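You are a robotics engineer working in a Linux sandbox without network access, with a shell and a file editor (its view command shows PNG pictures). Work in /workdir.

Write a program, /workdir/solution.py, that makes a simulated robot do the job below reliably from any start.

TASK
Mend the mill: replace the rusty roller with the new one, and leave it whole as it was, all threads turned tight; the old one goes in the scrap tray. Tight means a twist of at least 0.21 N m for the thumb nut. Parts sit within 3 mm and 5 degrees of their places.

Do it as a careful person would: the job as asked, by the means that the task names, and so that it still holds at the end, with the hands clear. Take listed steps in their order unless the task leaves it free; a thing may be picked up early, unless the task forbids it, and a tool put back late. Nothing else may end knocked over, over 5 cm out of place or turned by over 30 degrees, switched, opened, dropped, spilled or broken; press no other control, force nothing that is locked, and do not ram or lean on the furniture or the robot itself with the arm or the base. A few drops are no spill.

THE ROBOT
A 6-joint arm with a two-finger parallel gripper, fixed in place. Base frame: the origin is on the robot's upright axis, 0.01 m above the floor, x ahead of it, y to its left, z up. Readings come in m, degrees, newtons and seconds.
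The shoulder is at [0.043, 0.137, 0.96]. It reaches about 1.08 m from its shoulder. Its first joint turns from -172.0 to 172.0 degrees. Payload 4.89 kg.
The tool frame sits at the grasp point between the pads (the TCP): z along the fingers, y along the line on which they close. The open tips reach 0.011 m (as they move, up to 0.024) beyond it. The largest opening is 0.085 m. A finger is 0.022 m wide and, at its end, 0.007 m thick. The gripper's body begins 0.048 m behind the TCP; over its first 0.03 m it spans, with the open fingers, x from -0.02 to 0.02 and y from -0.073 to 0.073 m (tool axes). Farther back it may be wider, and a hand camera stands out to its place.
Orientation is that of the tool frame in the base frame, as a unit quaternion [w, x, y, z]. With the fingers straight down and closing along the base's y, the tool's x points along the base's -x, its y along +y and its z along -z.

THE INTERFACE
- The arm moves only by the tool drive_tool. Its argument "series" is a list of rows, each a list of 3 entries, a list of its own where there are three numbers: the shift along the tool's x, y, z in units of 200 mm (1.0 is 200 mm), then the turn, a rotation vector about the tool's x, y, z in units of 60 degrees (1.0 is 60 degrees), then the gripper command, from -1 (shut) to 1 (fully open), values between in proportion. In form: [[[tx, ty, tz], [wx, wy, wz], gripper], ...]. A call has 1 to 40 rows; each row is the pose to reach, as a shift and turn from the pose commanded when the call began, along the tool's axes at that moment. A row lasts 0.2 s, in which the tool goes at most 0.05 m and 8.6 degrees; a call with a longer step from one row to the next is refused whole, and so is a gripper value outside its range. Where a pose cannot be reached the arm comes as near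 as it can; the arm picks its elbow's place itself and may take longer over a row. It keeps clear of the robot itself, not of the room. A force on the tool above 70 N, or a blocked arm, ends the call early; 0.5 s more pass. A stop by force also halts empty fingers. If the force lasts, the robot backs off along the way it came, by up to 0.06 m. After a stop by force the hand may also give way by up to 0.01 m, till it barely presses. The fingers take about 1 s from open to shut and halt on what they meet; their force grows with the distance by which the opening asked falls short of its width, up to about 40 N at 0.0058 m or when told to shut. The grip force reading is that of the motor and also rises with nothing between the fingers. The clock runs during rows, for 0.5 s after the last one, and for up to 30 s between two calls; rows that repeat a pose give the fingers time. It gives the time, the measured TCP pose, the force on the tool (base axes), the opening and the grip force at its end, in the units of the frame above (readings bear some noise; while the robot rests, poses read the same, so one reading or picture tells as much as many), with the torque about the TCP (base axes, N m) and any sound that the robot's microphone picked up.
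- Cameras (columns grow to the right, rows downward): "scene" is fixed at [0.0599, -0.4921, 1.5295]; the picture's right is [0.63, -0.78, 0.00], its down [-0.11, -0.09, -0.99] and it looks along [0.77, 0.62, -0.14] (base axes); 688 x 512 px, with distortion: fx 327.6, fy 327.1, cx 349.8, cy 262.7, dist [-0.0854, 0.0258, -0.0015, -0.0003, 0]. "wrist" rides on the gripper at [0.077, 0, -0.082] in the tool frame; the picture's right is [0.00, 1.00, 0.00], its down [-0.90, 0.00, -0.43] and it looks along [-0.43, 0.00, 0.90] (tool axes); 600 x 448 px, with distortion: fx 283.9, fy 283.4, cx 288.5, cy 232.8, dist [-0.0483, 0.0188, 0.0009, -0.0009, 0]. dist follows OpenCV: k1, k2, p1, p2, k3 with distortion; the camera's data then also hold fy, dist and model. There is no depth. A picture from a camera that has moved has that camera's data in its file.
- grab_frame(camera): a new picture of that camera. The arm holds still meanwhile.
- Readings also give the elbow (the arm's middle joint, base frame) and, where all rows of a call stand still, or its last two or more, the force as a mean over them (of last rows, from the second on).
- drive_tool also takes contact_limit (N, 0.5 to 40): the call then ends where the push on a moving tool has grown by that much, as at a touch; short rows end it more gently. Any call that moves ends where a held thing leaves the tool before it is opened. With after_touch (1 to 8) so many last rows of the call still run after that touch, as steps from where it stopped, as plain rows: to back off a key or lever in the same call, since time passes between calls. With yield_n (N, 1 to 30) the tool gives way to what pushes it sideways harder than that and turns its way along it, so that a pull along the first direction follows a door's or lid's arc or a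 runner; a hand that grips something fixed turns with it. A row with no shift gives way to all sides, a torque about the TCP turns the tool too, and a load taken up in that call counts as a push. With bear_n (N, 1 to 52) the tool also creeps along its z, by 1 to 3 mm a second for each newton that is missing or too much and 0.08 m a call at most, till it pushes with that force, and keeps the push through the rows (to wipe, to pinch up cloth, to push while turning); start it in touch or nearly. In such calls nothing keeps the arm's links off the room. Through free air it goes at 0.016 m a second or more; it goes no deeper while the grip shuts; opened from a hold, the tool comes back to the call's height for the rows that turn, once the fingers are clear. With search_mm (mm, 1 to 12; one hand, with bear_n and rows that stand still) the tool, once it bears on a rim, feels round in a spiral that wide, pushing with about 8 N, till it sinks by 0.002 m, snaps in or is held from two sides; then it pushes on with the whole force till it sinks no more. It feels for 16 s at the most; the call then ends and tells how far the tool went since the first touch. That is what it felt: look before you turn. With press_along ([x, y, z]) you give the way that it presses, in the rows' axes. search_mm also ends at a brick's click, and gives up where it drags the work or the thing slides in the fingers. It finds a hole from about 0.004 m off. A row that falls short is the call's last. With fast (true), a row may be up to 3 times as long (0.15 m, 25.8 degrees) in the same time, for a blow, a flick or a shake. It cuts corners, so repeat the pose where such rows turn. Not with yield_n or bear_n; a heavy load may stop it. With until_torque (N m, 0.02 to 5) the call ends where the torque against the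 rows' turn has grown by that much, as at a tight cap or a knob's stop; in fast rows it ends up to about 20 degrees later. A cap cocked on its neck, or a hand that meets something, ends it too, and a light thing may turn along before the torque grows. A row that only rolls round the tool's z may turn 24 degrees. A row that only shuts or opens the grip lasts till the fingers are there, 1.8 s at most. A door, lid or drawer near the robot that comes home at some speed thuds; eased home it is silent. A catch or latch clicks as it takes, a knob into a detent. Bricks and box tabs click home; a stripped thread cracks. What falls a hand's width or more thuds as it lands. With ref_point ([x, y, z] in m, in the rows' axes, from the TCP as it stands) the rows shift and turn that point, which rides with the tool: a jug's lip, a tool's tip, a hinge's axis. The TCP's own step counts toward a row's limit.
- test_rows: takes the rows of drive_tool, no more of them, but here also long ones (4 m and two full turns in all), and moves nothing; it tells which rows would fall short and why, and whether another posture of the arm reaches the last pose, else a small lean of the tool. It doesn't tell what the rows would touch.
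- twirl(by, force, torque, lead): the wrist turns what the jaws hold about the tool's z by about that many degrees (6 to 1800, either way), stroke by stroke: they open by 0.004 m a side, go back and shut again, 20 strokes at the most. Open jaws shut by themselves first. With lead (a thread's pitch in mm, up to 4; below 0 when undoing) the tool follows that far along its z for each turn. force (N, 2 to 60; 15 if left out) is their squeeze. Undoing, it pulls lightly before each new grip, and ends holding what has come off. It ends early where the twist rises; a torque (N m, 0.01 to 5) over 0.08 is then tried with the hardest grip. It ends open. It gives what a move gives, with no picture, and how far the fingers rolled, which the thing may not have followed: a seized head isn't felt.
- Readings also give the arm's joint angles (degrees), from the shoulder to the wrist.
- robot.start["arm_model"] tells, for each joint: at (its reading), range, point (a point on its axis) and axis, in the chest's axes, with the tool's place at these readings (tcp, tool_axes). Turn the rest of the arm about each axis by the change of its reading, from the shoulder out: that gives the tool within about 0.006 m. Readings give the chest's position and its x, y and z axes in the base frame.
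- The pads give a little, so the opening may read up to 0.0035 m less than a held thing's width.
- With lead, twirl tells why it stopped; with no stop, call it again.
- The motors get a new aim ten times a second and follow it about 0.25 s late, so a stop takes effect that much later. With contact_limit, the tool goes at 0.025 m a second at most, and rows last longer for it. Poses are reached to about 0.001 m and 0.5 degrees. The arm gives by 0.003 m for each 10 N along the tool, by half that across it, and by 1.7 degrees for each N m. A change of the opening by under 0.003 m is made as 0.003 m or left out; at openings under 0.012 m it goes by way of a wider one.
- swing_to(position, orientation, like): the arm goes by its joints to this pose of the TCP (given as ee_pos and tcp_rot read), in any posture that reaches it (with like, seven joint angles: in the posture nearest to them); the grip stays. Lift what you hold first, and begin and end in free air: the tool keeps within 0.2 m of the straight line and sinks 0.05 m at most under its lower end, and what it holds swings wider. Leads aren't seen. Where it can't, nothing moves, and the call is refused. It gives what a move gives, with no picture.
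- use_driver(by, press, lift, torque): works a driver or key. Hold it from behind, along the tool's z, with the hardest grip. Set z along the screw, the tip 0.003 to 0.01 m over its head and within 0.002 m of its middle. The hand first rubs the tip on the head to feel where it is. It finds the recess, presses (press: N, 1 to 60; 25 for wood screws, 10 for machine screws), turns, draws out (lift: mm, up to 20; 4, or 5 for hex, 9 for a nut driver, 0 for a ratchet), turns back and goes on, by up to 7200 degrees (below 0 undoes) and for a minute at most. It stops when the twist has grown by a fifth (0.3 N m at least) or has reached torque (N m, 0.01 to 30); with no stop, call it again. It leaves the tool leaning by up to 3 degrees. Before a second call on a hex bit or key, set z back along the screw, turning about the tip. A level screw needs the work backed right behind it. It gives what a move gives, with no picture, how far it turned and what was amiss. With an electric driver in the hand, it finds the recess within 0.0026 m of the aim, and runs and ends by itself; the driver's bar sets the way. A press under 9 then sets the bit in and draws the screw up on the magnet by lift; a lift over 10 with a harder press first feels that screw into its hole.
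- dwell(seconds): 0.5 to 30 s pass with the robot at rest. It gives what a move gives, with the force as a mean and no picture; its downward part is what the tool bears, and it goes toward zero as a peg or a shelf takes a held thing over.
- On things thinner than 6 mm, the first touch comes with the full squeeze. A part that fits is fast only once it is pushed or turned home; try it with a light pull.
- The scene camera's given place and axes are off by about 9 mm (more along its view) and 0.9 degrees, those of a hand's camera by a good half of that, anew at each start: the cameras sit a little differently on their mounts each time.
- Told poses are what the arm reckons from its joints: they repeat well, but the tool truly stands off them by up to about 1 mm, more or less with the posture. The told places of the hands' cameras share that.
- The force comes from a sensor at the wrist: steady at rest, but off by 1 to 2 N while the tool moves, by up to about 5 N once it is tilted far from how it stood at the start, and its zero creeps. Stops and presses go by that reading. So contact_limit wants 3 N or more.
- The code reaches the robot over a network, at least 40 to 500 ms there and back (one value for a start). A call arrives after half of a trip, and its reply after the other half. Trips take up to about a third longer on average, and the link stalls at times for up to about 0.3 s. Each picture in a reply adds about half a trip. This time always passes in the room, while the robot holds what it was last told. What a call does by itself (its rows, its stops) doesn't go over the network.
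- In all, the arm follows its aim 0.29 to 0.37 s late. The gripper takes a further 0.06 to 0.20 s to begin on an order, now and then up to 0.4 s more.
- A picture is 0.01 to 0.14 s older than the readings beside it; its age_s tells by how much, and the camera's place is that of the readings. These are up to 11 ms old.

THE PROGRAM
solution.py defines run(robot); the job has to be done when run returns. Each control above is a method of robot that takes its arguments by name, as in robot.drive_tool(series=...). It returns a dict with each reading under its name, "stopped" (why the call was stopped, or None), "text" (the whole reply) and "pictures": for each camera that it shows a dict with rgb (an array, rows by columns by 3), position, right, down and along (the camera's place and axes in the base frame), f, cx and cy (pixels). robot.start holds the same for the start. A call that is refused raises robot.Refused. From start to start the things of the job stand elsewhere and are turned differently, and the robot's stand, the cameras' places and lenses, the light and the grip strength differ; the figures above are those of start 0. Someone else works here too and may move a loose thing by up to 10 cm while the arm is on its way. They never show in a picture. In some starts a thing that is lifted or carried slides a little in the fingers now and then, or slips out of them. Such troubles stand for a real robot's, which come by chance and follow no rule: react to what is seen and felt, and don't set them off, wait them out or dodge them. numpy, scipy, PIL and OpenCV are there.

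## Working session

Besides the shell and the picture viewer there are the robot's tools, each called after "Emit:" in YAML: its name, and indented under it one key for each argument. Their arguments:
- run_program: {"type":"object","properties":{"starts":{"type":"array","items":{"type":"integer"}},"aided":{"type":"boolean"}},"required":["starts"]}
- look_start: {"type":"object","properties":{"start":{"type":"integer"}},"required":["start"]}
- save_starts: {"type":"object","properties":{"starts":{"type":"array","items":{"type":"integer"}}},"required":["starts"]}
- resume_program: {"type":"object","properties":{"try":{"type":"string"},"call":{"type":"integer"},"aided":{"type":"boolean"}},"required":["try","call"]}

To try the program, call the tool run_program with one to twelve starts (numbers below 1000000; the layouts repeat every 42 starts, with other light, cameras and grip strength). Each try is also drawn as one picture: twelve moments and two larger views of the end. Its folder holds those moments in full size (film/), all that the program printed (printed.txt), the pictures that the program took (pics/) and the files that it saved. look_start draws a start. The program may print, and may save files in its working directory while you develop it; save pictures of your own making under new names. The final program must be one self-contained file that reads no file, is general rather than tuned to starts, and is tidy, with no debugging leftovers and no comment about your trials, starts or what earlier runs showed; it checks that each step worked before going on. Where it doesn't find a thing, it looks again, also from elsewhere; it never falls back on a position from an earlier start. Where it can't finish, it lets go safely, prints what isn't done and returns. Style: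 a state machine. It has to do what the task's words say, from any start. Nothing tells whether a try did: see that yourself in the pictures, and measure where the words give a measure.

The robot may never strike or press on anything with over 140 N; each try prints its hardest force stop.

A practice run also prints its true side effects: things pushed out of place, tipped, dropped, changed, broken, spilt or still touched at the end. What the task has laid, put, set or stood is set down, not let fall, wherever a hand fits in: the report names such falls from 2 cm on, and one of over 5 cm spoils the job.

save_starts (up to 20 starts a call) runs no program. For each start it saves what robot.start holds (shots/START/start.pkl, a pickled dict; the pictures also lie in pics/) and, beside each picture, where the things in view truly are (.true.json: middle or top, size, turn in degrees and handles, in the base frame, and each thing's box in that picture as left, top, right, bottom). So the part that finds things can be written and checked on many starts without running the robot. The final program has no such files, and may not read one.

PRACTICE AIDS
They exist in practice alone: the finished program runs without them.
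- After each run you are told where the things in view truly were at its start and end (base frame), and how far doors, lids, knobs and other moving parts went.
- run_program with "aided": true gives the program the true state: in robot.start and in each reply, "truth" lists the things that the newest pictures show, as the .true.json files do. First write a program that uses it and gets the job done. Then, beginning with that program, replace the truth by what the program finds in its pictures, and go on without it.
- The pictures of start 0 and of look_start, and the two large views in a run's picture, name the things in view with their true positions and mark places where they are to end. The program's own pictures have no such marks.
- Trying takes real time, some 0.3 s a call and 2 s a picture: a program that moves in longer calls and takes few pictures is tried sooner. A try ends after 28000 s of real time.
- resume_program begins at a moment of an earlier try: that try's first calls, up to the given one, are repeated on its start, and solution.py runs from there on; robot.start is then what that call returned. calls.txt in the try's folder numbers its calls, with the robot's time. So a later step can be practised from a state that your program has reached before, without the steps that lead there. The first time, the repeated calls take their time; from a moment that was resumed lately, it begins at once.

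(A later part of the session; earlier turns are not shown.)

Emit:
run_program:
  starts: [247,249,252,253,254,255,256,257,258,259,260,261]

```text
start 247: the program ran to its end; ended at 1732 s after 618 calls; force stops 0; side effects: none; picture: runs/045_start247/film.png
truly, at the start (base frame, m): drive roller middle [0.207, 0.734, 0.834], turned 9.0 degrees; roller middle [0.17, 0.704, 0.823], turned -6.0 degrees; roller middle [0.431, 0.744, 0.808], turned -2.0 degrees; bridge plate middle [0.206, 0.717, 0.876], turned -6.0 degrees; bronze bush middle [0.17, 0.704, 0.881], turned -6.0 degrees; bronze bush middle [0.237, 0.696, 0.881], turned -6.0 degrees; mill crank middle [0.214, 0.694, 0.929], turned -81.0 degrees; thumb nut middle [0.118, 0.727, 0.889], turned -6.0 degrees; thumb nut middle [0.293, 0.707, 0.889], turned -6.0 degrees; rusty roller middle [0.237, 0.696, 0.823], turned -6.0 degrees; scrap tray top [0.616, 0.691, 0.745], turned 0.0 degrees
truly, at the end (base frame, m): drive roller middle [0.207, 0.734, 0.834], turned 10.0 degrees; roller middle [0.17, 0.704, 0.823], turned -6.0 degrees; roller middle [0.237, 0.696, 0.823], turned 114.0 degrees; bridge plate middle [0.206, 0.717, 0.876], turned -6.0 degrees; bronze bush middle [0.208, 0.734, 0.881], turned -6.0 degrees; bronze bush middle [0.17, 0.704, 0.881], turned -6.0 degrees; bronze bush middle [0.238, 0.696, 0.881], turned -6.0 degrees; mill crank middle [0.214, 0.694, 0.929], turned -80.0 degrees; thumb nut middle [0.118, 0.727, 0.889], turned 69.0 degrees; thumb nut middle [0.293, 0.707, 0.889], turned 47.0 degrees; rusty roller middle [0.616, 0.691, 0.77], turned -176.0 degrees; scrap tray top [0.616, 0.691, 0.745], turned 0.0 degrees

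start 249: the program ran to its end; ended at 2114 s after 702 calls; force stops 0; side effects: none; picture: runs/045_start249/film.png
truly, at the start (base frame, m): roller middle [0.044, 0.779, 0.816], turned -3.0 degrees; roller middle [0.107, 0.648, 0.801], turned 79.0 degrees; bridge plate middle [0.079, 0.794, 0.868], turned -3.0 degrees; bronze bush middle [0.08, 0.811, 0.873], turned -3.0 degrees; bronze bush middle [0.044, 0.779, 0.873], turned -3.0 degrees; bronze bush middle [0.112, 0.776, 0.873], turned -3.0 degrees; mill crank middle [0.088, 0.771, 0.922], turned -78.0 degrees; thumb nut middle [-0.009, 0.799, 0.881], turned -3.0 degrees; thumb nut middle [0.167, 0.79, 0.881], turned -3.0 degrees; rusty roller middle [0.112, 0.776, 0.816], turned -3.0 degrees
truly, at the end (base frame, m): drive roller middle [0.08, 0.811, 0.827], turned 12.0 degrees; roller middle [0.044, 0.779, 0.816], turned -3.0 degrees; roller middle [0.112, 0.776, 0.816], turned 177.0 degrees; bridge plate middle [0.079, 0.794, 0.868], turned -3.0 degrees; bronze bush middle [0.08, 0.812, 0.873], turned -3.0 degrees; bronze bush middle [0.044, 0.779, 0.873], turned -3.0 degrees; bronze bush middle [0.112, 0.776, 0.873], turned -3.0 degrees; mill crank middle [0.089, 0.772, 0.922], turned -78.0 degrees; thumb nut middle [-0.009, 0.799, 0.881], turned -1.0 degrees; thumb nut middle [0.167, 0.79, 0.881], turned -115.0 degrees; rusty roller middle [0.483, 0.772, 0.761], turned -175.0 degrees; scrap tray top [0.48, 0.77, 0.737], turned 2.0 degrees
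Trouble in "undo the left nut": it slipped out of the fingers
Trouble in "tighten the right nut": it slipped out of the fingers

start 252: the program ran to its end; ended at 2090 s after 782 calls; force stops 0; side effects: none; picture: runs/045_start252/film.png
truly, at the start (base frame, m): drive roller middle [0.639, 0.59, 0.828], turned -32.0 degrees; roller middle [0.591, 0.592, 0.817], turned -47.0 degrees; roller middle [0.619, 0.414, 0.802], turned 164.0 degrees; bridge plate middle [0.626, 0.578, 0.869], turned -47.0 degrees; bronze bush middle [0.591, 0.592, 0.874], turned -47.0 degrees; mill crank middle [0.617, 0.555, 0.923], turned -122.0 degrees; thumb nut middle [0.566, 0.643, 0.882], turned -47.0 degrees; thumb nut middle [0.686, 0.514, 0.882], turned -47.0 degrees; rusty roller middle [0.637, 0.542, 0.817], turned -47.0 degrees; scrap tray top [0.917, 0.283, 0.738], turned -75.0 degrees
truly, at the end (base frame, m): drive roller middle [0.639, 0.59, 0.828], turned -32.0 degrees; roller middle [0.591, 0.592, 0.817], turned -47.0 degrees; roller middle [0.638, 0.542, 0.817], turned -135.0 degrees; bridge plate middle [0.627, 0.578, 0.869], turned -47.0 degrees; bronze bush middle [0.591, 0.591, 0.875], turned -47.0 degrees; bronze bush middle [0.637, 0.542, 0.874], turned -47.0 degrees; mill crank middle [0.618, 0.555, 0.924], turned -122.0 degrees; thumb nut middle [0.566, 0.643, 0.882], turned 132.0 degrees; thumb nut middle [0.686, 0.514, 0.882], turned 27.0 degrees; rusty roller middle [0.921, 0.284, 0.763], turned 109.0 degrees; scrap tray top [0.917, 0.283, 0.738], turned -75.0 degrees
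Trouble in "take off the crank": it slipped out of the fingers
Trouble in "put on the bridge": it slipped out of the fingers

start 253: the program ran to its end; ended at 1783 s after 567 calls; force stops 0; side effects: none; picture: runs/045_start253/film.png
truly, at the start (base frame, m): drive roller middle [0.08, 0.74, 0.836], turned 18.0 degrees; roller middle [0.047, 0.704, 0.825], turned 3.0 degrees; roller middle [0.183, 0.634, 0.81], turned -136.0 degrees; bridge plate middle [0.08, 0.723, 0.877], turned 3.0 degrees; bronze bush middle [0.08, 0.74, 0.882], turned 3.0 degrees; bronze bush middle [0.047, 0.704, 0.882], turned 3.0 degrees; bronze bush middle [0.115, 0.708, 0.882], turned 3.0 degrees; mill crank middle [0.092, 0.701, 0.931], turned -72.0 degrees; thumb nut middle [-0.008, 0.719, 0.89], turned 3.0 degrees; thumb nut middle [0.168, 0.727, 0.89], turned 3.0 degrees; rusty roller middle [0.115, 0.708, 0.825], turned 3.0 degrees; scrap tray top [0.422, 0.75, 0.746], turned 5.0 degrees
truly, at the end (base frame, m): drive roller middle [0.08, 0.74, 0.836], turned 18.0 degrees; roller middle [0.047, 0.704, 0.825], turned 3.0 degrees; roller middle [0.116, 0.708, 0.825], turned -29.0 degrees; bridge plate middle [0.081, 0.723, 0.877], turned 3.0 degrees; bronze bush middle [0.08, 0.74, 0.882], turned 3.0 degrees; bronze bush middle [0.047, 0.705, 0.882], turned 3.0 degrees; bronze bush middle [0.115, 0.708, 0.882], turned 3.0 degrees; mill crank middle [0.092, 0.701, 0.931], turned -72.0 degrees; thumb nut middle [-0.008, 0.719, 0.89], turned 30.0 degrees; thumb nut middle [0.168, 0.727, 0.89], turned -72.0 degrees; rusty roller middle [0.418, 0.753, 0.77], turned -175.0 degrees; scrap tray top [0.422, 0.75, 0.746], turned 5.0 degrees

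start 254: the program ran to its end; ended at 1864 s after 719 calls; force stops 0; side effects: none; picture: runs/045_start254/film.png
truly, at the start (base frame, m): drive roller middle [0.161, 0.717, 0.832], turned 8.0 degrees; roller middle [0.123, 0.687, 0.822], turned -7.0 degrees; roller middle [0.288, 0.577, 0.807], turned -81.0 degrees; bridge plate middle [0.159, 0.7, 0.874], turned -7.0 degrees; bronze bush middle [0.161, 0.717, 0.879], turned -7.0 degrees; bronze bush middle [0.123, 0.687, 0.879], turned -7.0 degrees; bronze bush middle [0.191, 0.68, 0.879], turned -7.0 degrees; mill crank middle [0.167, 0.677, 0.928], turned -82.0 degrees; thumb nut middle [0.072, 0.711, 0.887], turned -7.0 degrees; thumb nut middle [0.247, 0.69, 0.887], turned -7.0 degrees; rusty roller middle [0.191, 0.68, 0.822], turned -7.0 degrees; scrap tray top [0.525, 0.628, 0.743], turned 4.0 degrees
truly, at the end (base frame, m): drive roller middle [0.161, 0.718, 0.832], turned 9.0 degrees; roller middle [0.123, 0.687, 0.822], turned -7.0 degrees; roller middle [0.191, 0.68, 0.822], turned 23.0 degrees; bridge plate middle [0.159, 0.701, 0.874], turned -7.0 degrees; bronze bush middle [0.161, 0.718, 0.879], turned -7.0 degrees; bronze bush middle [0.123, 0.688, 0.879], turned -7.0 degrees; bronze bush middle [0.191, 0.68, 0.879], turned -7.0 degrees; mill crank middle [0.168, 0.677, 0.928], turned -81.0 degrees; thumb nut middle [0.072, 0.711, 0.887], turned 113.0 degrees; thumb nut middle [0.247, 0.69, 0.887], turned -53.0 degrees; rusty roller middle [0.525, 0.626, 0.767], turned 3.0 degrees; scrap tray top [0.525, 0.628, 0.743], turned 4.0 degrees
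Trouble in "tighten the right nut": it slipped out of the fingers

start 255: the program ran to its end; ended at 1866 s after 605 calls; force stops 0; side effects: none; picture: runs/045_start255/film.png
truly, at the start (base frame, m): drive roller middle [0.188, 0.732, 0.826], turned 9.0 degrees; roller middle [0.15, 0.702, 0.815], turned -6.0 degrees; roller middle [0.344, 0.631, 0.8], turned 159.0 degrees; bridge plate middle [0.186, 0.716, 0.867], turned -6.0 degrees; bronze bush middle [0.188, 0.732, 0.872], turned -6.0 degrees; bronze bush middle [0.15, 0.702, 0.872], turned -6.0 degrees; mill crank middle [0.194, 0.692, 0.921], turned -81.0 degrees; thumb nut middle [0.098, 0.725, 0.88], turned -6.0 degrees; thumb nut middle [0.273, 0.706, 0.88], turned -6.0 degrees; rusty roller middle [0.217, 0.695, 0.815], turned -6.0 degrees; scrap tray top [0.532, 0.662, 0.736], turned 20.0 degrees
truly, at the end (base frame, m): drive roller middle [0.188, 0.732, 0.826], turned 9.0 degrees; roller middle [0.15, 0.702, 0.815], turned -6.0 degrees; roller middle [0.218, 0.695, 0.815], turned -95.0 degrees; bridge plate middle [0.186, 0.716, 0.867], turned -6.0 degrees; bronze bush middle [0.15, 0.703, 0.872], turned -6.0 degrees; bronze bush middle [0.218, 0.695, 0.872], turned -6.0 degrees; mill crank middle [0.194, 0.692, 0.921], turned -81.0 degrees; thumb nut middle [0.098, 0.725, 0.88], turned 117.0 degrees; thumb nut middle [0.273, 0.706, 0.88], turned -175.0 degrees; rusty roller middle [0.531, 0.66, 0.761], turned 4.0 degrees; scrap tray top [0.532, 0.662, 0.736], turned 20.0 degrees

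start 256: the program ran to its end; ended at 2187 s after 790 calls; force stops 0; side effects: none; picture: runs/045_start256/film.png
truly, at the start (base frame, m): drive roller middle [0.724, 0.481, 0.836], turned -71.0 degrees; roller middle [0.687, 0.512, 0.825], turned -86.0 degrees; roller middle [0.626, 0.282, 0.81], turned -87.0 degrees; bridge plate middle [0.707, 0.479, 0.877], turned -86.0 degrees; bronze bush middle [0.724, 0.481, 0.882], turned -86.0 degrees; bronze bush middle [0.687, 0.512, 0.882], turned -86.0 degrees; bronze bush middle [0.692, 0.444, 0.882], turned -86.0 degrees; mill crank middle [0.685, 0.467, 0.931], turned -161.0 degrees; thumb nut middle [0.701, 0.567, 0.89], turned -86.0 degrees; thumb nut middle [0.713, 0.392, 0.89], turned -86.0 degrees; rusty roller middle [0.692, 0.444, 0.825], turned -86.0 degrees; scrap tray top [0.815, 0.12, 0.746], turned -65.0 degrees
truly, at the end (base frame, m): drive roller middle [0.724, 0.481, 0.836], turned -72.0 degrees; roller middle [0.687, 0.512, 0.825], turned -86.0 degrees; roller middle [0.692, 0.445, 0.825], turned -56.0 degrees; bridge plate middle [0.707, 0.479, 0.877], turned -86.0 degrees; bronze bush middle [0.725, 0.481, 0.883], turned -84.0 degrees; bronze bush middle [0.688, 0.512, 0.882], turned -85.0 degrees; bronze bush middle [0.693, 0.445, 0.882], turned -86.0 degrees; mill crank middle [0.686, 0.468, 0.931], turned -162.0 degrees; thumb nut middle [0.701, 0.567, 0.89], turned 63.0 degrees; thumb nut middle [0.713, 0.392, 0.89], turned 105.0 degrees; rusty roller middle [0.818, 0.118, 0.771], turned 114.0 degrees; scrap tray top [0.815, 0.12, 0.746], turned -65.0 degrees
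Trouble in "put on the bridge": it slipped out of the fingers
Trouble in "put on the crank": it slipped out of the fingers
Trouble in "put on the crank": it slipped out of the fingers

start 257: the program ran to its end; ended at 1648 s after 605 calls; force stops 0; side effects: none; picture: runs/045_start257/film.png
truly, at the start (base frame, m): drive roller middle [0.23, 0.754, 0.83], turned 10.0 degrees; roller middle [0.194, 0.723, 0.819], turned -5.0 degrees; roller middle [0.422, 0.782, 0.804], turned -46.0 degrees; bridge plate middle [0.229, 0.737, 0.871], turned -5.0 degrees; bronze bush middle [0.23, 0.754, 0.876], turned -5.0 degrees; bronze bush middle [0.261, 0.717, 0.876], turned -5.0 degrees; mill crank middle [0.238, 0.714, 0.925], turned -80.0 degrees; thumb nut middle [0.141, 0.744, 0.884], turned -5.0 degrees; thumb nut middle [0.317, 0.729, 0.884], turned -5.0 degrees; rusty roller middle [0.261, 0.717, 0.819], turned -5.0 degrees; scrap tray top [0.614, 0.76, 0.74], turned 9.0 degrees
truly, at the end (base frame, m): drive roller middle [0.23, 0.754, 0.83], turned 10.0 degrees; roller middle [0.194, 0.723, 0.819], turned -5.0 degrees; roller middle [0.262, 0.717, 0.819], turned 53.0 degrees; bridge plate middle [0.229, 0.737, 0.871], turned -5.0 degrees; bronze bush middle [0.23, 0.754, 0.876], turned -5.0 degrees; bronze bush middle [0.193, 0.723, 0.876], turned -5.0 degrees; bronze bush middle [0.261, 0.717, 0.877], turned -5.0 degrees; mill crank middle [0.237, 0.714, 0.925], turned -80.0 degrees; thumb nut middle [0.141, 0.744, 0.884], turned -72.0 degrees; thumb nut middle [0.317, 0.729, 0.884], turned -83.0 degrees; rusty roller middle [0.613, 0.763, 0.765], turned -168.0 degrees; scrap tray top [0.614, 0.76, 0.74], turned 9.0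 degrees

start 258: the program ran to its end; ended at 1703 s after 611 calls; force stops 0; side effects: none; picture: runs/045_start258/film.png
truly, at the start (base frame, m): drive roller middle [0.196, 0.8, 0.833], turned 8.0 degrees; roller middle [0.158, 0.77, 0.822], turned -7.0 degrees; roller middle [0.454, 0.866, 0.807], turned -22.0 degrees; bridge plate middle [0.194, 0.783, 0.875], turned -7.0 degrees; bronze bush middle [0.196, 0.8, 0.88], turned -7.0 degrees; bronze bush middle [0.158, 0.77, 0.88], turned -7.0 degrees; bronze bush middle [0.226, 0.762, 0.88], turned -7.0 degrees; mill crank middle [0.202, 0.759, 0.928], turned -82.0 degrees; thumb nut middle [0.106, 0.793, 0.888], turned -7.0 degrees; thumb nut middle [0.281, 0.773, 0.888], turned -7.0 degrees; rusty roller middle [0.226, 0.762, 0.822], turned -7.0 degrees; scrap tray top [0.565, 0.686, 0.744], turned 8.0 degrees
truly, at the end (base frame, m): drive roller middle [0.196, 0.8, 0.833], turned 9.0 degrees; roller middle [0.158, 0.77, 0.822], turned -7.0 degrees; roller middle [0.226, 0.762, 0.823], turned 83.0 degrees; bridge plate middle [0.194, 0.783, 0.875], turned -6.0 degrees; bronze bush middle [0.196, 0.8, 0.88], turned -6.0 degrees; bronze bush middle [0.158, 0.77, 0.88], turned -6.0 degrees; bronze bush middle [0.226, 0.762, 0.88], turned -6.0 degrees; mill crank middle [0.202, 0.76, 0.928], turned -81.0 degrees; thumb nut middle [0.106, 0.793, 0.888], turned 157.0 degrees; thumb nut middle [0.281, 0.773, 0.888], turned -106.0 degrees; rusty roller middle [0.554, 0.687, 0.768], turned -166.0 degrees; scrap tray top [0.565, 0.686, 0.744], turned 8.0 degrees

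start 259: the program ran to its end; ended at 1792 s after 610 calls; force stops 0; side effects: none; picture: runs/045_start259/film.png
truly, at the start (base frame, m): drive roller middle [0.553, 0.526, 0.827], turned -24.0 degrees; roller middle [0.505, 0.521, 0.817], turned -39.0 degrees; roller middle [0.658, 0.535, 0.802], turned 45.0 degrees; bridge plate middle [0.543, 0.513, 0.869], turned -39.0 degrees; bronze bush middle [0.553, 0.526, 0.874], turned -39.0 degrees; bronze bush middle [0.505, 0.521, 0.874], turned -39.0 degrees; mill crank middle [0.537, 0.488, 0.922], turned -114.0 degrees; thumb nut middle [0.474, 0.568, 0.882], turned -39.0 degrees; thumb nut middle [0.611, 0.457, 0.882], turned -39.0 degrees; rusty roller middle [0.558, 0.478, 0.817], turned -39.0 degrees; scrap tray top [0.847, 0.298, 0.738], turned -28.0 degrees
truly, at the end (base frame, m): drive roller middle [0.553, 0.526, 0.827], turned -24.0 degrees; roller middle [0.505, 0.521, 0.817], turned -39.0 degrees; roller middle [0.559, 0.478, 0.817], turned 110.0 degrees; bridge plate middle [0.543, 0.513, 0.869], turned -39.0 degrees; bronze bush middle [0.554, 0.526, 0.874], turned -39.0 degrees; bronze bush middle [0.506, 0.521, 0.874], turned -39.0 degrees; bronze bush middle [0.559, 0.478, 0.874], turned -39.0 degrees; mill crank middle [0.537, 0.488, 0.922], turned -114.0 degrees; thumb nut middle [0.474, 0.568, 0.882], turned 86.0 degrees; thumb nut middle [0.611, 0.457, 0.882], turned -38.0 degrees; rusty roller middle [0.833, 0.311, 0.762], turned -46.0 degrees; scrap tray top [0.847, 0.298, 0.738], turned -28.0 degrees

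start 260: the program ran to its end; ended at 1693 s after 580 calls; force stops 0; side effects: none; picture: runs/045_start260/film.png
truly, at the start (base frame, m): drive roller middle [0.873, -0.152, 0.824], turned -76.0 degrees; roller middle [0.84, -0.117, 0.813], turned -91.0 degrees; roller middle [0.968, -0.289, 0.798], turned -157.0 degrees; bridge plate middle [0.856, -0.151, 0.866], turned -91.0 degrees; bronze bush middle [0.873, -0.152, 0.871], turned -91.0 degrees; bronze bush middle [0.84, -0.117, 0.871], turned -91.0 degrees; bronze bush middle [0.838, -0.185, 0.871], turned -91.0 degrees; mill crank middle [0.833, -0.161, 0.919], turned -166.0 degrees; thumb nut middle [0.858, -0.063, 0.879], turned -91.0 degrees; thumb nut middle [0.854, -0.239, 0.879], turned -91.0 degrees; rusty roller middle [0.838, -0.185, 0.813], turned -91.0 degrees; scrap tray top [0.886, -0.529, 0.735], turned -81.0 degrees
truly, at the end (base frame, m): drive roller middle [0.873, -0.152, 0.824], turned -76.0 degrees; roller middle [0.84, -0.117, 0.813], turned -91.0 degrees; roller middle [0.838, -0.185, 0.813], turned -151.0 degrees; bridge plate middle [0.856, -0.151, 0.866], turned -91.0 degrees; bronze bush middle [0.873, -0.152, 0.871], turned -91.0 degrees; bronze bush middle [0.84, -0.117, 0.871], turned -91.0 degrees; bronze bush middle [0.838, -0.185, 0.871], turned -91.0 degrees; mill crank middle [0.833, -0.162, 0.919], turned -166.0 degrees; thumb nut middle [0.858, -0.063, 0.879], turned 69.0 degrees; thumb nut middle [0.854, -0.239, 0.879], turned 76.0 degrees; rusty roller middle [0.891, -0.528, 0.76], turned -91.0 degrees; scrap tray top [0.886, -0.529, 0.735], turned -81.0 degrees

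start 261: the program ran to its end; ended at 1881 s after 796 calls; force stops 0; side effects: none; picture: runs/045_start261/film.png
truly, at the start (base frame, m): drive roller middle [0.55, 0.493, 0.842], turned -30.0 degrees; roller middle [0.502, 0.493, 0.831], turned -45.0 degrees; roller middle [0.591, 0.23, 0.816], turned 140.0 degrees; bridge plate middle [0.538, 0.481, 0.883], turned -45.0 degrees; bronze bush middle [0.502, 0.493, 0.888], turned -45.0 degrees; bronze bush middle [0.55, 0.445, 0.888], turned -45.0 degrees; mill crank middle [0.529, 0.457, 0.937], turned -120.0 degrees; thumb nut middle [0.476, 0.543, 0.896], turned -45.0 degrees; thumb nut middle [0.6, 0.418, 0.896], turned -45.0 degrees; rusty roller middle [0.55, 0.445, 0.831], turned -45.0 degrees; scrap tray top [0.806, 0.252, 0.752], turned -21.0 degrees
truly, at the end (base frame, m): drive roller middle [0.55, 0.493, 0.842], turned -30.0 degrees; roller middle [0.502, 0.493, 0.831], turned -45.0 degrees; roller middle [0.55, 0.445, 0.831], turned -166.0 degrees; bridge plate middle [0.538, 0.481, 0.883], turned -45.0 degrees; bronze bush middle [0.551, 0.493, 0.888], turned -45.0 degrees; bronze bush middle [0.502, 0.493, 0.888], turned -45.0 degrees; bronze bush middle [0.55, 0.445, 0.888], turned -45.0 degrees; mill crank middle [0.53, 0.457, 0.937], turned -120.0 degrees; thumb nut middle [0.476, 0.543, 0.896], turned 114.0 degrees; thumb nut middle [0.6, 0.418, 0.896], turned -15.0 degrees; rusty roller middle [0.804, 0.25, 0.777], turned -25.0 degrees; scrap tray top [0.806, 0.252, 0.752], turned -21.0 degrees
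Trouble in "fit the new roller": the new roller does not go onto its seat
```

```bash
cd /workdir && cat mk.sh && wc -l src/*.py && W=130 ./lg '045_start261' | awk '/== fit the new/{f=1} f' | head -70
```

```text
#!/bin/bash
cd /workdir; if [ "$1" = final ]; then cat src/[a-z]_*.py > solution.py; else cat src/[a-z]_*.py dev/trace.py $1 > solution.py; fi; python -m py_compile solution.py && wc -l solution.py
   124 src/a_head.py
   166 src/b_arm.py
   196 src/c_shapes.py
   298 src/d_vision.py
   254 src/e_bench.py
   579 src/f_worker.py
   459 src/g_job.py
  2076 total
298 p52 == fit the new roller
304 p54 merit drive roller 2 [-0.2 17.9 -118.1] y14.9 t0.6 0.89
304 p54 sits drive roller [2] -> True 
304 p54 merit sound roller 2 [-34.3 -16.2 -118.1] y0.4 t0.5 1.15
304 p54 sits sound roller [2] -> True 
310 p56 merit new roller 2 [215.3 -137.6 -135.3] y64.9 t0.0 1.18
310 p56 choose new roller [215.3 -137.6 -135.3] y64.9 t0.0 . . -> grip(h-0 l-0 o30) 
316 p58 merit new roller 2 [215.4 -137.5 -135.3] y64.1 t0.0 1.15
316 p58 choose new roller [215.4 -137.5 -135.3] y64.1 t0.0 . . -> grip(h-0 l-0 o30) 
320 p59 merit new roller 1 [215.3 -137.8 -135.3] y65.2 t0.0 0.95
320 p59 unmoved new roller . -> True 
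328 p60 sight new roller 0 shift [0. 0.3 -0.5] turn [0.3 0.1 -0.5] merit 0.97 w12.0
329 p60 route new roller [215 -136 -110] [215 -136 -110] [215 -136 -75] [50 -38 -75] [50 -38 -75] [50 -38 -75]
332 p61 sight new roller 10 shift [0. 0. 0.] turn [0. 0. 0.] merit 1.10 w12.0
332 p61 sight new roller 30 shift [0. 0. 0.] turn [0. 0. 0.] merit 1.10 w12.0
339 p61 > insert [34. -17. -120.3] y120.0 t0.0 16
346 p61 touch [34.3 -17.3 31.9] y-60.2 t0.7 short 23.0 F [-0.6 -0.7 -4.1]
349 p62 sight new roller 10 shift [2.7 -0.9 -0.5] turn [-0.8 -4.1 -0.8] merit 1.03 w12.0
349 p62 sight new roller 30 shift [2.6 -0.9 -0.4] turn [-0.8 -4.2 -0.9] merit 1.04 w12.0
355 p62 touch [30.5 -13.5 31.5] y-56.3 t4.7 short 23.3 F [-0.8 -1. -5.1]
363 p62 touch [32.8 -16.2 31.8] y-66.2 t4.3 short 23.6 F [-1.2 -0.8 -5.6]
371 p62 touch [30.1 -15.2 31.9] y-61.3 t4.4 short 23.7 F [-0.1 -0.5 -5.2]
375 p63 sight new roller 10 shift [0.4 0.3 -0.5] turn [-0.2 -1.5 -0.7] merit 1.03 w12.0
375 p63 sight new roller 30 shift [0.3 0.3 -0.4] turn [-0.2 -1.4 -0.7] merit 1.03 w12.0
381 p63 touch [32.3 -14. 31.6] y-56.7 t6.3 short 24.0 F [-0.9 -1.2 -5.9]
389 p63 touch [30. -11.3 31.5] y-66.6 t5.9 short 23.9 F [0. -0.6 -5.3]
397 p63 touch [32.5 -17.1 31.8] y-61.5 t5.9 short 24.2 F [-0.6 -1.1 -5.]
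400 p64 sight new roller 10 shift [0. 0. 0.] turn [0. 0. 0.] merit 1.01 w12.0
400 p64 sight new roller 30 shift [0. 0. 0.] turn [0. 0. 0.] merit 1.01 w12.0
406 p64 touch [29. -13.1 31.3] y-56.9 t5.6 short 23.7 F [0.1 -0.7 -5.7]
414 p64 touch [33.8 -13.4 31.7] y-66.9 t5.7 short 24.1 F [-0.8 -0.3 -5.3]
422 p64 touch [32.2 -12.7 31.6] y-61.7 t6.1 short 24.0 F [-0.9 -0.4 -5.1]
426 p65 sight new roller 10 shift [-0.6 -0.1 -0.4] turn [0.2 -0.2 -0.1] merit 0.93 w12.0
426 p65 sight new roller 30 shift [-0.6 -0.1 -0.4] turn [0.2 -0.2 -0.1] merit 0.93 w12.0
432 p65 touch [31.2 -16.1 31.7] y-57.3 t5.8 short 24.4 F [-0.1 -0.6 -4.8]
435 p65 ! insert Trouble('the new roller does not go onto its seat')
435 p65 !! Trouble('the new roller does not go onto its seat')
435 p65 > recover .
443 p66 sight new roller 10 shift [-0.8 0.1 -0.1] turn [0.4 2.8 0.] merit 0.85 w12.0
443 p66 sight new roller 30 shift [-0.6 0. -0.4] turn [0.4 2.6 0.1] merit 0.85 w12.0
443 p66 route new roller [32 -14 52] [32 -14 52] [32 -14 52] [225 -30 52] [225 -30 -60] [225 -30 -60]
446 p67 sight new roller 10 shift [0. 0. 0.] turn [0. 0. 0.] merit 0.78 w12.0
446 p67 sight new roller 30 shift [0. 0. 0.] turn [0. 0. 0.] merit 0.79 w12.0
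447 p68 merit stand 1 [224.7 -30.2 -135.3] y89.9 t0.0 1.05
447 p68 unmoved stand . -> True 
447 p68 all_as_known . [675.1 299.1 823.] -> True 
449 p69 sight new roller 10 shift [0. 0. 0.] turn [0. 0. 0.] merit 0.83 w12.0
449 p69 sight new roller 30 shift [0. 0. 0.] turn [0. 0. 0.] merit 0.84 w12.0
454 p69 > insert [225.2 -30.4 -128.3] y45.3 t0.0 13
461 p69 touch [226. -28.2 21.7] y-136.8 t3.4 short 23.4 F [-1.1 -1.2 -5.6]
462 p69 insert -> -5.85 
465 p69 == fit the new roller
473 p71 merit drive roller 2 [0.1 17.8 -118.] y14.5 t0.6 0.94
473 p71 sits drive roller [2] -> True 
473 p71 merit sound roller 2 [-33.8 -16.4 -118.] y0.3 t0.4 1.25
473 p71 sits sound roller [2] -> True 
479 p73 merit new roller 2 [225. -30.8 -128.2] y45.6 t0.0 1.17
479 p73 choose new roller [225. -30.8 -128.2] y45.6 t0.0 . . -> grip(h-0 l-0 o30) 
485 p75 merit new roller 2 [224.9 -30.9 -128.2] y45.9 t0.0 1.22
485 p75 choose new roller [224.9 -30.9 -128.2] y45.9 t0.0 . . -> grip(h-0 l-0 o30) 
490 p76 merit new roller 1 [225.1 -30.7 -128.4] y45.0 t0.0 1.08
490 p76 unmoved new roller . -> True 
499 p77 sight new roller 0 shift [-0.5 -0.2 -0.] turn [0.1 -0.1 0.6] merit 0.96 w12.0
500 p77 route new roller [225 -31 -103] [225 -31 -103] [225 -31 -75] [209 -71 -75] [69 -77 -75] [50 -38 -75] [50 -38 -75] [50 -38 
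505 p78 sight new roller 10 shift [0. 0. 0.] turn [-0. 0. -0.] merit 1.09 w12.0
505 p78 sight new roller 30 shift [0. 0. 0.] turn [-0. 0. -0.] merit 1.09 w12.0
512 p78 > insert [34. -17. -120.3] y120.0 t0.0 16
519 p78 touch [34.4 -16.7 34.2] y-60.2 t0.5 short 25.2 F [-0.7 -0.7 -5.7]
521 p78 insert -> -5.07 
532 p80 merit new roller 2 [34.2 -16.8 -118.5] y-0.4 t0.0 1.19
```

```bash
cd /workdir && cat src/a_head.py src/b_arm.py
```

```text
"""Mend the cane mill: swap the rusty roller for the new one.

Lengths are in mm, angles in degrees, forces in N.  The mill frame has its origin in the middle
of the seated bridge plate, x along the plate towards the rusty roller's end, and z up.
"""
from collections import defaultdict, namedtuple
from contextlib import suppress
from itertools import islice, product

import cv2
import numpy as np
from scipy.optimize import differential_evolution, minimize
from scipy.spatial.transform import Rotation

X, Y, Z = np.eye(3)


class Trouble(Exception):
    """A step did not work."""


class Slipped(Trouble):
    """The part has left the fingers."""


class Bumped(Trouble):
    """The hand has met something in what seemed free air."""


class NoView(Trouble):
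    """The camera can't be brought to look at a place."""


def vec(*values):
    return np.array(values, float)


def norm(v):
    return float(np.linalg.norm(v))


def unit(v):
    v = np.asarray(v, float)
    return v / np.maximum(np.linalg.norm(v, axis=-1, keepdims=True), 1e-9)


def wrap(angle, period=360.0):
    return (angle + period / 2) % period - period / 2


def rot(vector):
    return Rotation.from_rotvec(np.array(vector, float), degrees=True).as_matrix()


def rotvec(matrix):
    return Rotation.from_matrix(matrix).as_rotvec(degrees=True)


def bearing(v):
    return float(np.degrees(np.arctan2(v[1], v[0])))


def angle_between(a, b):
    return float(np.degrees(np.arccos(np.clip(unit(a) @ unit(b), -1, 1))))


def aligning(a, b):
    """The smallest rotation that takes direction a to direction b."""
    return rot(unit(np.cross(a, b)) * angle_between(a, b))


def down(heading, pitch=0.0):
    """Tool axes with the fingers down and the camera facing `heading`; pitch swings the tips that way."""
    return rot(Z * heading) @ rot(-Y * pitch) @ np.diag([-1.0, 1.0, -1.0])


class Pose:
    """A place and axes.  `a @ b` chains poses; `a(points)` maps points out of the frame."""

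    def __init__(self, p=(0, 0, 0), R=None):
        self.p = np.array(p, float)
        self.R = np.eye(3) if R is None else R

    def __call__(self, points):
        return np.asarray(points, float) @ self.R.T + self.p

    def __matmul__(self, other):
        return Pose(self(other.p), self.R @ other.R)

    def inv(self):
        return Pose(-self.p @ self.R, self.R.T)

    def shifted(self, by):
        return Pose(self.p + by, self.R)

    def raised(self, height):
        return self.shifted(Z * height)

    def at_height(self, z):
        return self.raised(z - self.p[2])

    def backed(self, distance):
        return self.shifted(-distance * self.axis)

    def towards(self, other, share):
        return Pose(self.p + share * (other.p - self.p), rot(share * rotvec(other.R @ self.R.T)) @ self.R)

    def turned(self, vector, pivot):
        return Pose(pivot + rot(vector) @ (self.p - pivot), rot(vector) @ self.R)

    def spun(self, angle):
        return Pose(self.p, self.R @ rot(Z * angle))

    @property
    def axis(self):
        return self.R[:, 2]

    @property
    def yaw(self):
        return bearing(self.R[:, 0])

    @property
    def tilt(self):
        return angle_between(self.axis, Z)


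# ---------------------------------------------------------------- the arm

class Kinematics:
    """Closed-form joint angles for the posture that the arm starts in."""

    def __init__(self, start):
        model = start['arm_model']
        point, axis = np.array(model['point']) * 1000, np.array(model['axis'])
        self.origin = np.array(start['chest position']) * 1000 + point[0]
        across = axis[1]

        def span(a, b):
            return norm(np.cross(b - a, across))

        self.upper, self.fore = span(point[1], point[3]), span(point[3], point[4])
        self.side = float((point[5] - point[0]) @ across)
        self.knuckle = abs(float((point[6] - point[5]) @ axis[5]))
        self.hand = abs(float((np.array(model['tcp']) * 1000 - point[5]) @ axis[6]))

    def solve(self, pose):
        """Joint angles, the reach to spare and the joints' places, or None."""
        wrist = pose.p - self.hand * pose.axis - self.origin
        radius = norm(wrist[:2])
        if radius < self.side + 60:
            return None
        swing = bearing(wrist) - np.degrees(np.arcsin(self.side / radius))
        out, across = rot(Z * swing).T[:2]
        knuckle = unit(np.cross(pose.axis, across))
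        end = wrist - self.knuckle * knuckle - self.side * across
        length = norm(end)
        reach = min(length, self.upper + self.fore)
        lift = np.arctan2(end[2], end @ out) + np.arccos(
            np.clip((self.upper ** 2 + reach ** 2 - self.fore ** 2) / (2 * self.upper * reach), -1, 1))
        elbow = self.upper * (np.cos(lift) * out + np.sin(lift) * Z)
        fore = end - elbow
        nod = 90 + np.degrees(np.arctan2(knuckle[2], knuckle @ out) - np.arctan2(fore[2], fore @ out))
        return dict(swing=wrap(swing), lift=np.degrees(lift), nod=nod, bend=angle_between(across, pose.axis),
                    roll=np.degrees(np.arctan2(pose.R[:, 1] @ knuckle, -pose.R[:, 0] @ knuckle)),
                    spare=self.upper + self.fore - length, length=length,
                    chain=self.origin + np.array([elbow, end, end + self.side * across, wrist]))

    def reaches(self, pose, spare=3.0, roll=172.0):
        s = self.solve(pose)
        return bool(s and s['spare'] > spare and s['length'] > 300 and abs(s['swing']) < 165 and s['lift'] < 90
                    and 35 < s['bend'] < 145 and 10 < s['nod'] < 235 and abs(s['roll']) <= roll)


class Arm:
    """Moves of the tool in the base frame; every reply is checked."""

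    def __init__(self, robot):
        self.robot = robot
        self.kin = Kinematics(robot.start)
        self.read(robot.start)
        self.aim = self.pose
        self.opening = min(self.width, 85.0)
        self.held_width = 0.0

    def read(self, reply):
        w, x, y, z = reply['tcp_rot']
        self.pose = Pose(np.array(reply['ee_pos']) * 1000, Rotation.from_quat([x, y, z, w]).as_matrix())
        self.force = np.array(reply.get('mean force', reply['contact_force']), float)
        self.width = reply['gripper_width'] * 1000
        self.text = reply['text']
        self.stopped = reply['stopped'] or ''
        self.fell_short = 'out of reach' in self.text

    def drive(self, poses, **options):
        """Runs the poses as rows; true if they ran to their end."""
        for first in range(0, len(poses), 40):
            part = poses[first:first + 40]
            steps = [self.aim.inv() @ pose for pose in part]
            rows = [[(s.p / 200).tolist(), (rotvec(s.R) / 60).tolist(), self.opening / 42.5 - 1] for s in steps]
            self.read(self.robot.drive_tool(series=rows, **options))
            ended = bool(self.stopped or self.fell_short)
            self.aim = self.pose if ended else part[-1]
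            if self.held_width and ('left the tool' in self.stopped or self.width < 0.6 * self.held_width):
                raise Slipped('it slipped out of the fingers')
            if ended:
                return False
        return True

    def path(self, start, goal, step, turn):
        """Poses along the straight line, with the wrist rolling the way that its range allows.

        A turn that is mostly about the vertical is made about the vertical, so that what is held stays upright.
        """
        ends = [self.kin.solve(pose) for pose in (start, goal)]
        roll, swing = (ends[1][joint] - ends[0][joint] if all(ends) else 0.0 for joint in ('roll', 'swing'))
        quaternion = Rotation.from_matrix(goal.R @ start.R.T).as_quat()
        spin = Z * (swing - roll + wrap(2 * np.degrees(np.arctan2(*quaternion[2:])) - swing + roll))
        if norm(rotvec(goal.R @ (rot(spin) @ start.R).T)) > 20:
            spin = start.axis * roll
        lean = rotvec(goal.R @ (rot(spin) @ start.R).T)
        whole = max(norm(lean + rot(lean * t) @ spin) for t in (0, 0.5, 1))
        count = max(1, int(np.ceil(max(norm(goal.p - start.p) / step, whole / turn))))
        shares = np.arange(1, count + 1) / count
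        if step > 10 and count > 1:
            shares = np.r_[0.3 / count, shares[:-1], 1 - 0.3 / count, 1]
        return [Pose(start.p + t * (goal.p - start.p), rot(lean * t) @ rot(spin * t) @ start.R) for t in shares]

    def go(self, goal, step=30.0, within=2.0):
        """A move through free air, trimmed until the tool reads `within` so many mm of the goal."""
        borne = norm(self.force)
        for attempt in range(5):
            if not self.drive(self.path(self.aim, goal, step, 8.0)):
                raise Bumped('a move was ' + self.stopped) if self.stopped else Trouble('a move is out of reach')
            if norm(self.force) > max(25.0, borne + 5):
                raise Bumped('the hand has met something')
            error = self.pose.inv() @ goal
            if norm(error.p) <= within and norm(rotvec(error.R)) <= max(within * 0.6, 0.25):
                return
            if attempt < 4:
                self.aim = self.aim.towards(self.pose, 1.0 if norm(error.p) > 2 else 0.6)

    def feel(self, goal, limit=5.0, step=2.0):
        """A guarded move; true if it met something."""
        rows = self.path(self.aim, goal, step, 2.0)
        done = self.drive(rows + rows[-1:], contact_limit=limit)
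        if self.fell_short:
            raise Trouble('a guarded move is out of reach')
        return not done

    def bear(self, poses, force, **options):
        """Runs the poses while bearing straight down."""
        self.drive(poses, bear_n=force, press_along=(-self.aim.R[2]).tolist(), **options)
        self.aim = self.pose

    def press(self, force, wiggle=0.0, **options):
        """Bears down on the spot, circling by `wiggle`; gives how far the tool sank."""
        start = self.aim
        self.bear([start.shifted(wiggle * rot(Z * a)[:, 0]) for a in range(0, 720, 60)] + [start] * 4, force, **options)
        return start.p[2] - self.pose.p[2]

    def weigh(self):
        """The upward force on the resting tool."""
        self.drive([self.aim] * 2)
        return self.force[2]

    def ease(self, force):
        """Rises till no more than this upward force is left."""
        for _ in range(4):
            excess = self.weigh() - force
            if excess < 1.0:
                break
            self.drive([self.aim.raised(min(0.3 * excess, 8.0))])
        self.aim = self.pose

    def jaws(self, opening):
        self.opening, self.held_width = float(np.clip(opening, 0, 85)), 0.0
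        self.drive([self.aim] * 3)

    def twirl(self, way, **options):
        """Turns a thumb nut on (way 1) or off (way -1) till the robot stops by itself, and gives the reason."""
        self.held_width = 0.0
        for _ in range(6):
            self.read(self.robot.twirl(by=1800 * way, force=25, lead=PITCH * way, **options))
            if 'stopped' in self.text:
                break
        self.aim, self.opening = self.pose, 0.0 if 'still held' in self.text else self.width
        return self.text

    def picture(self):
        return self.robot.grab_frame(camera='wrist')['pictures']['wrist']
```

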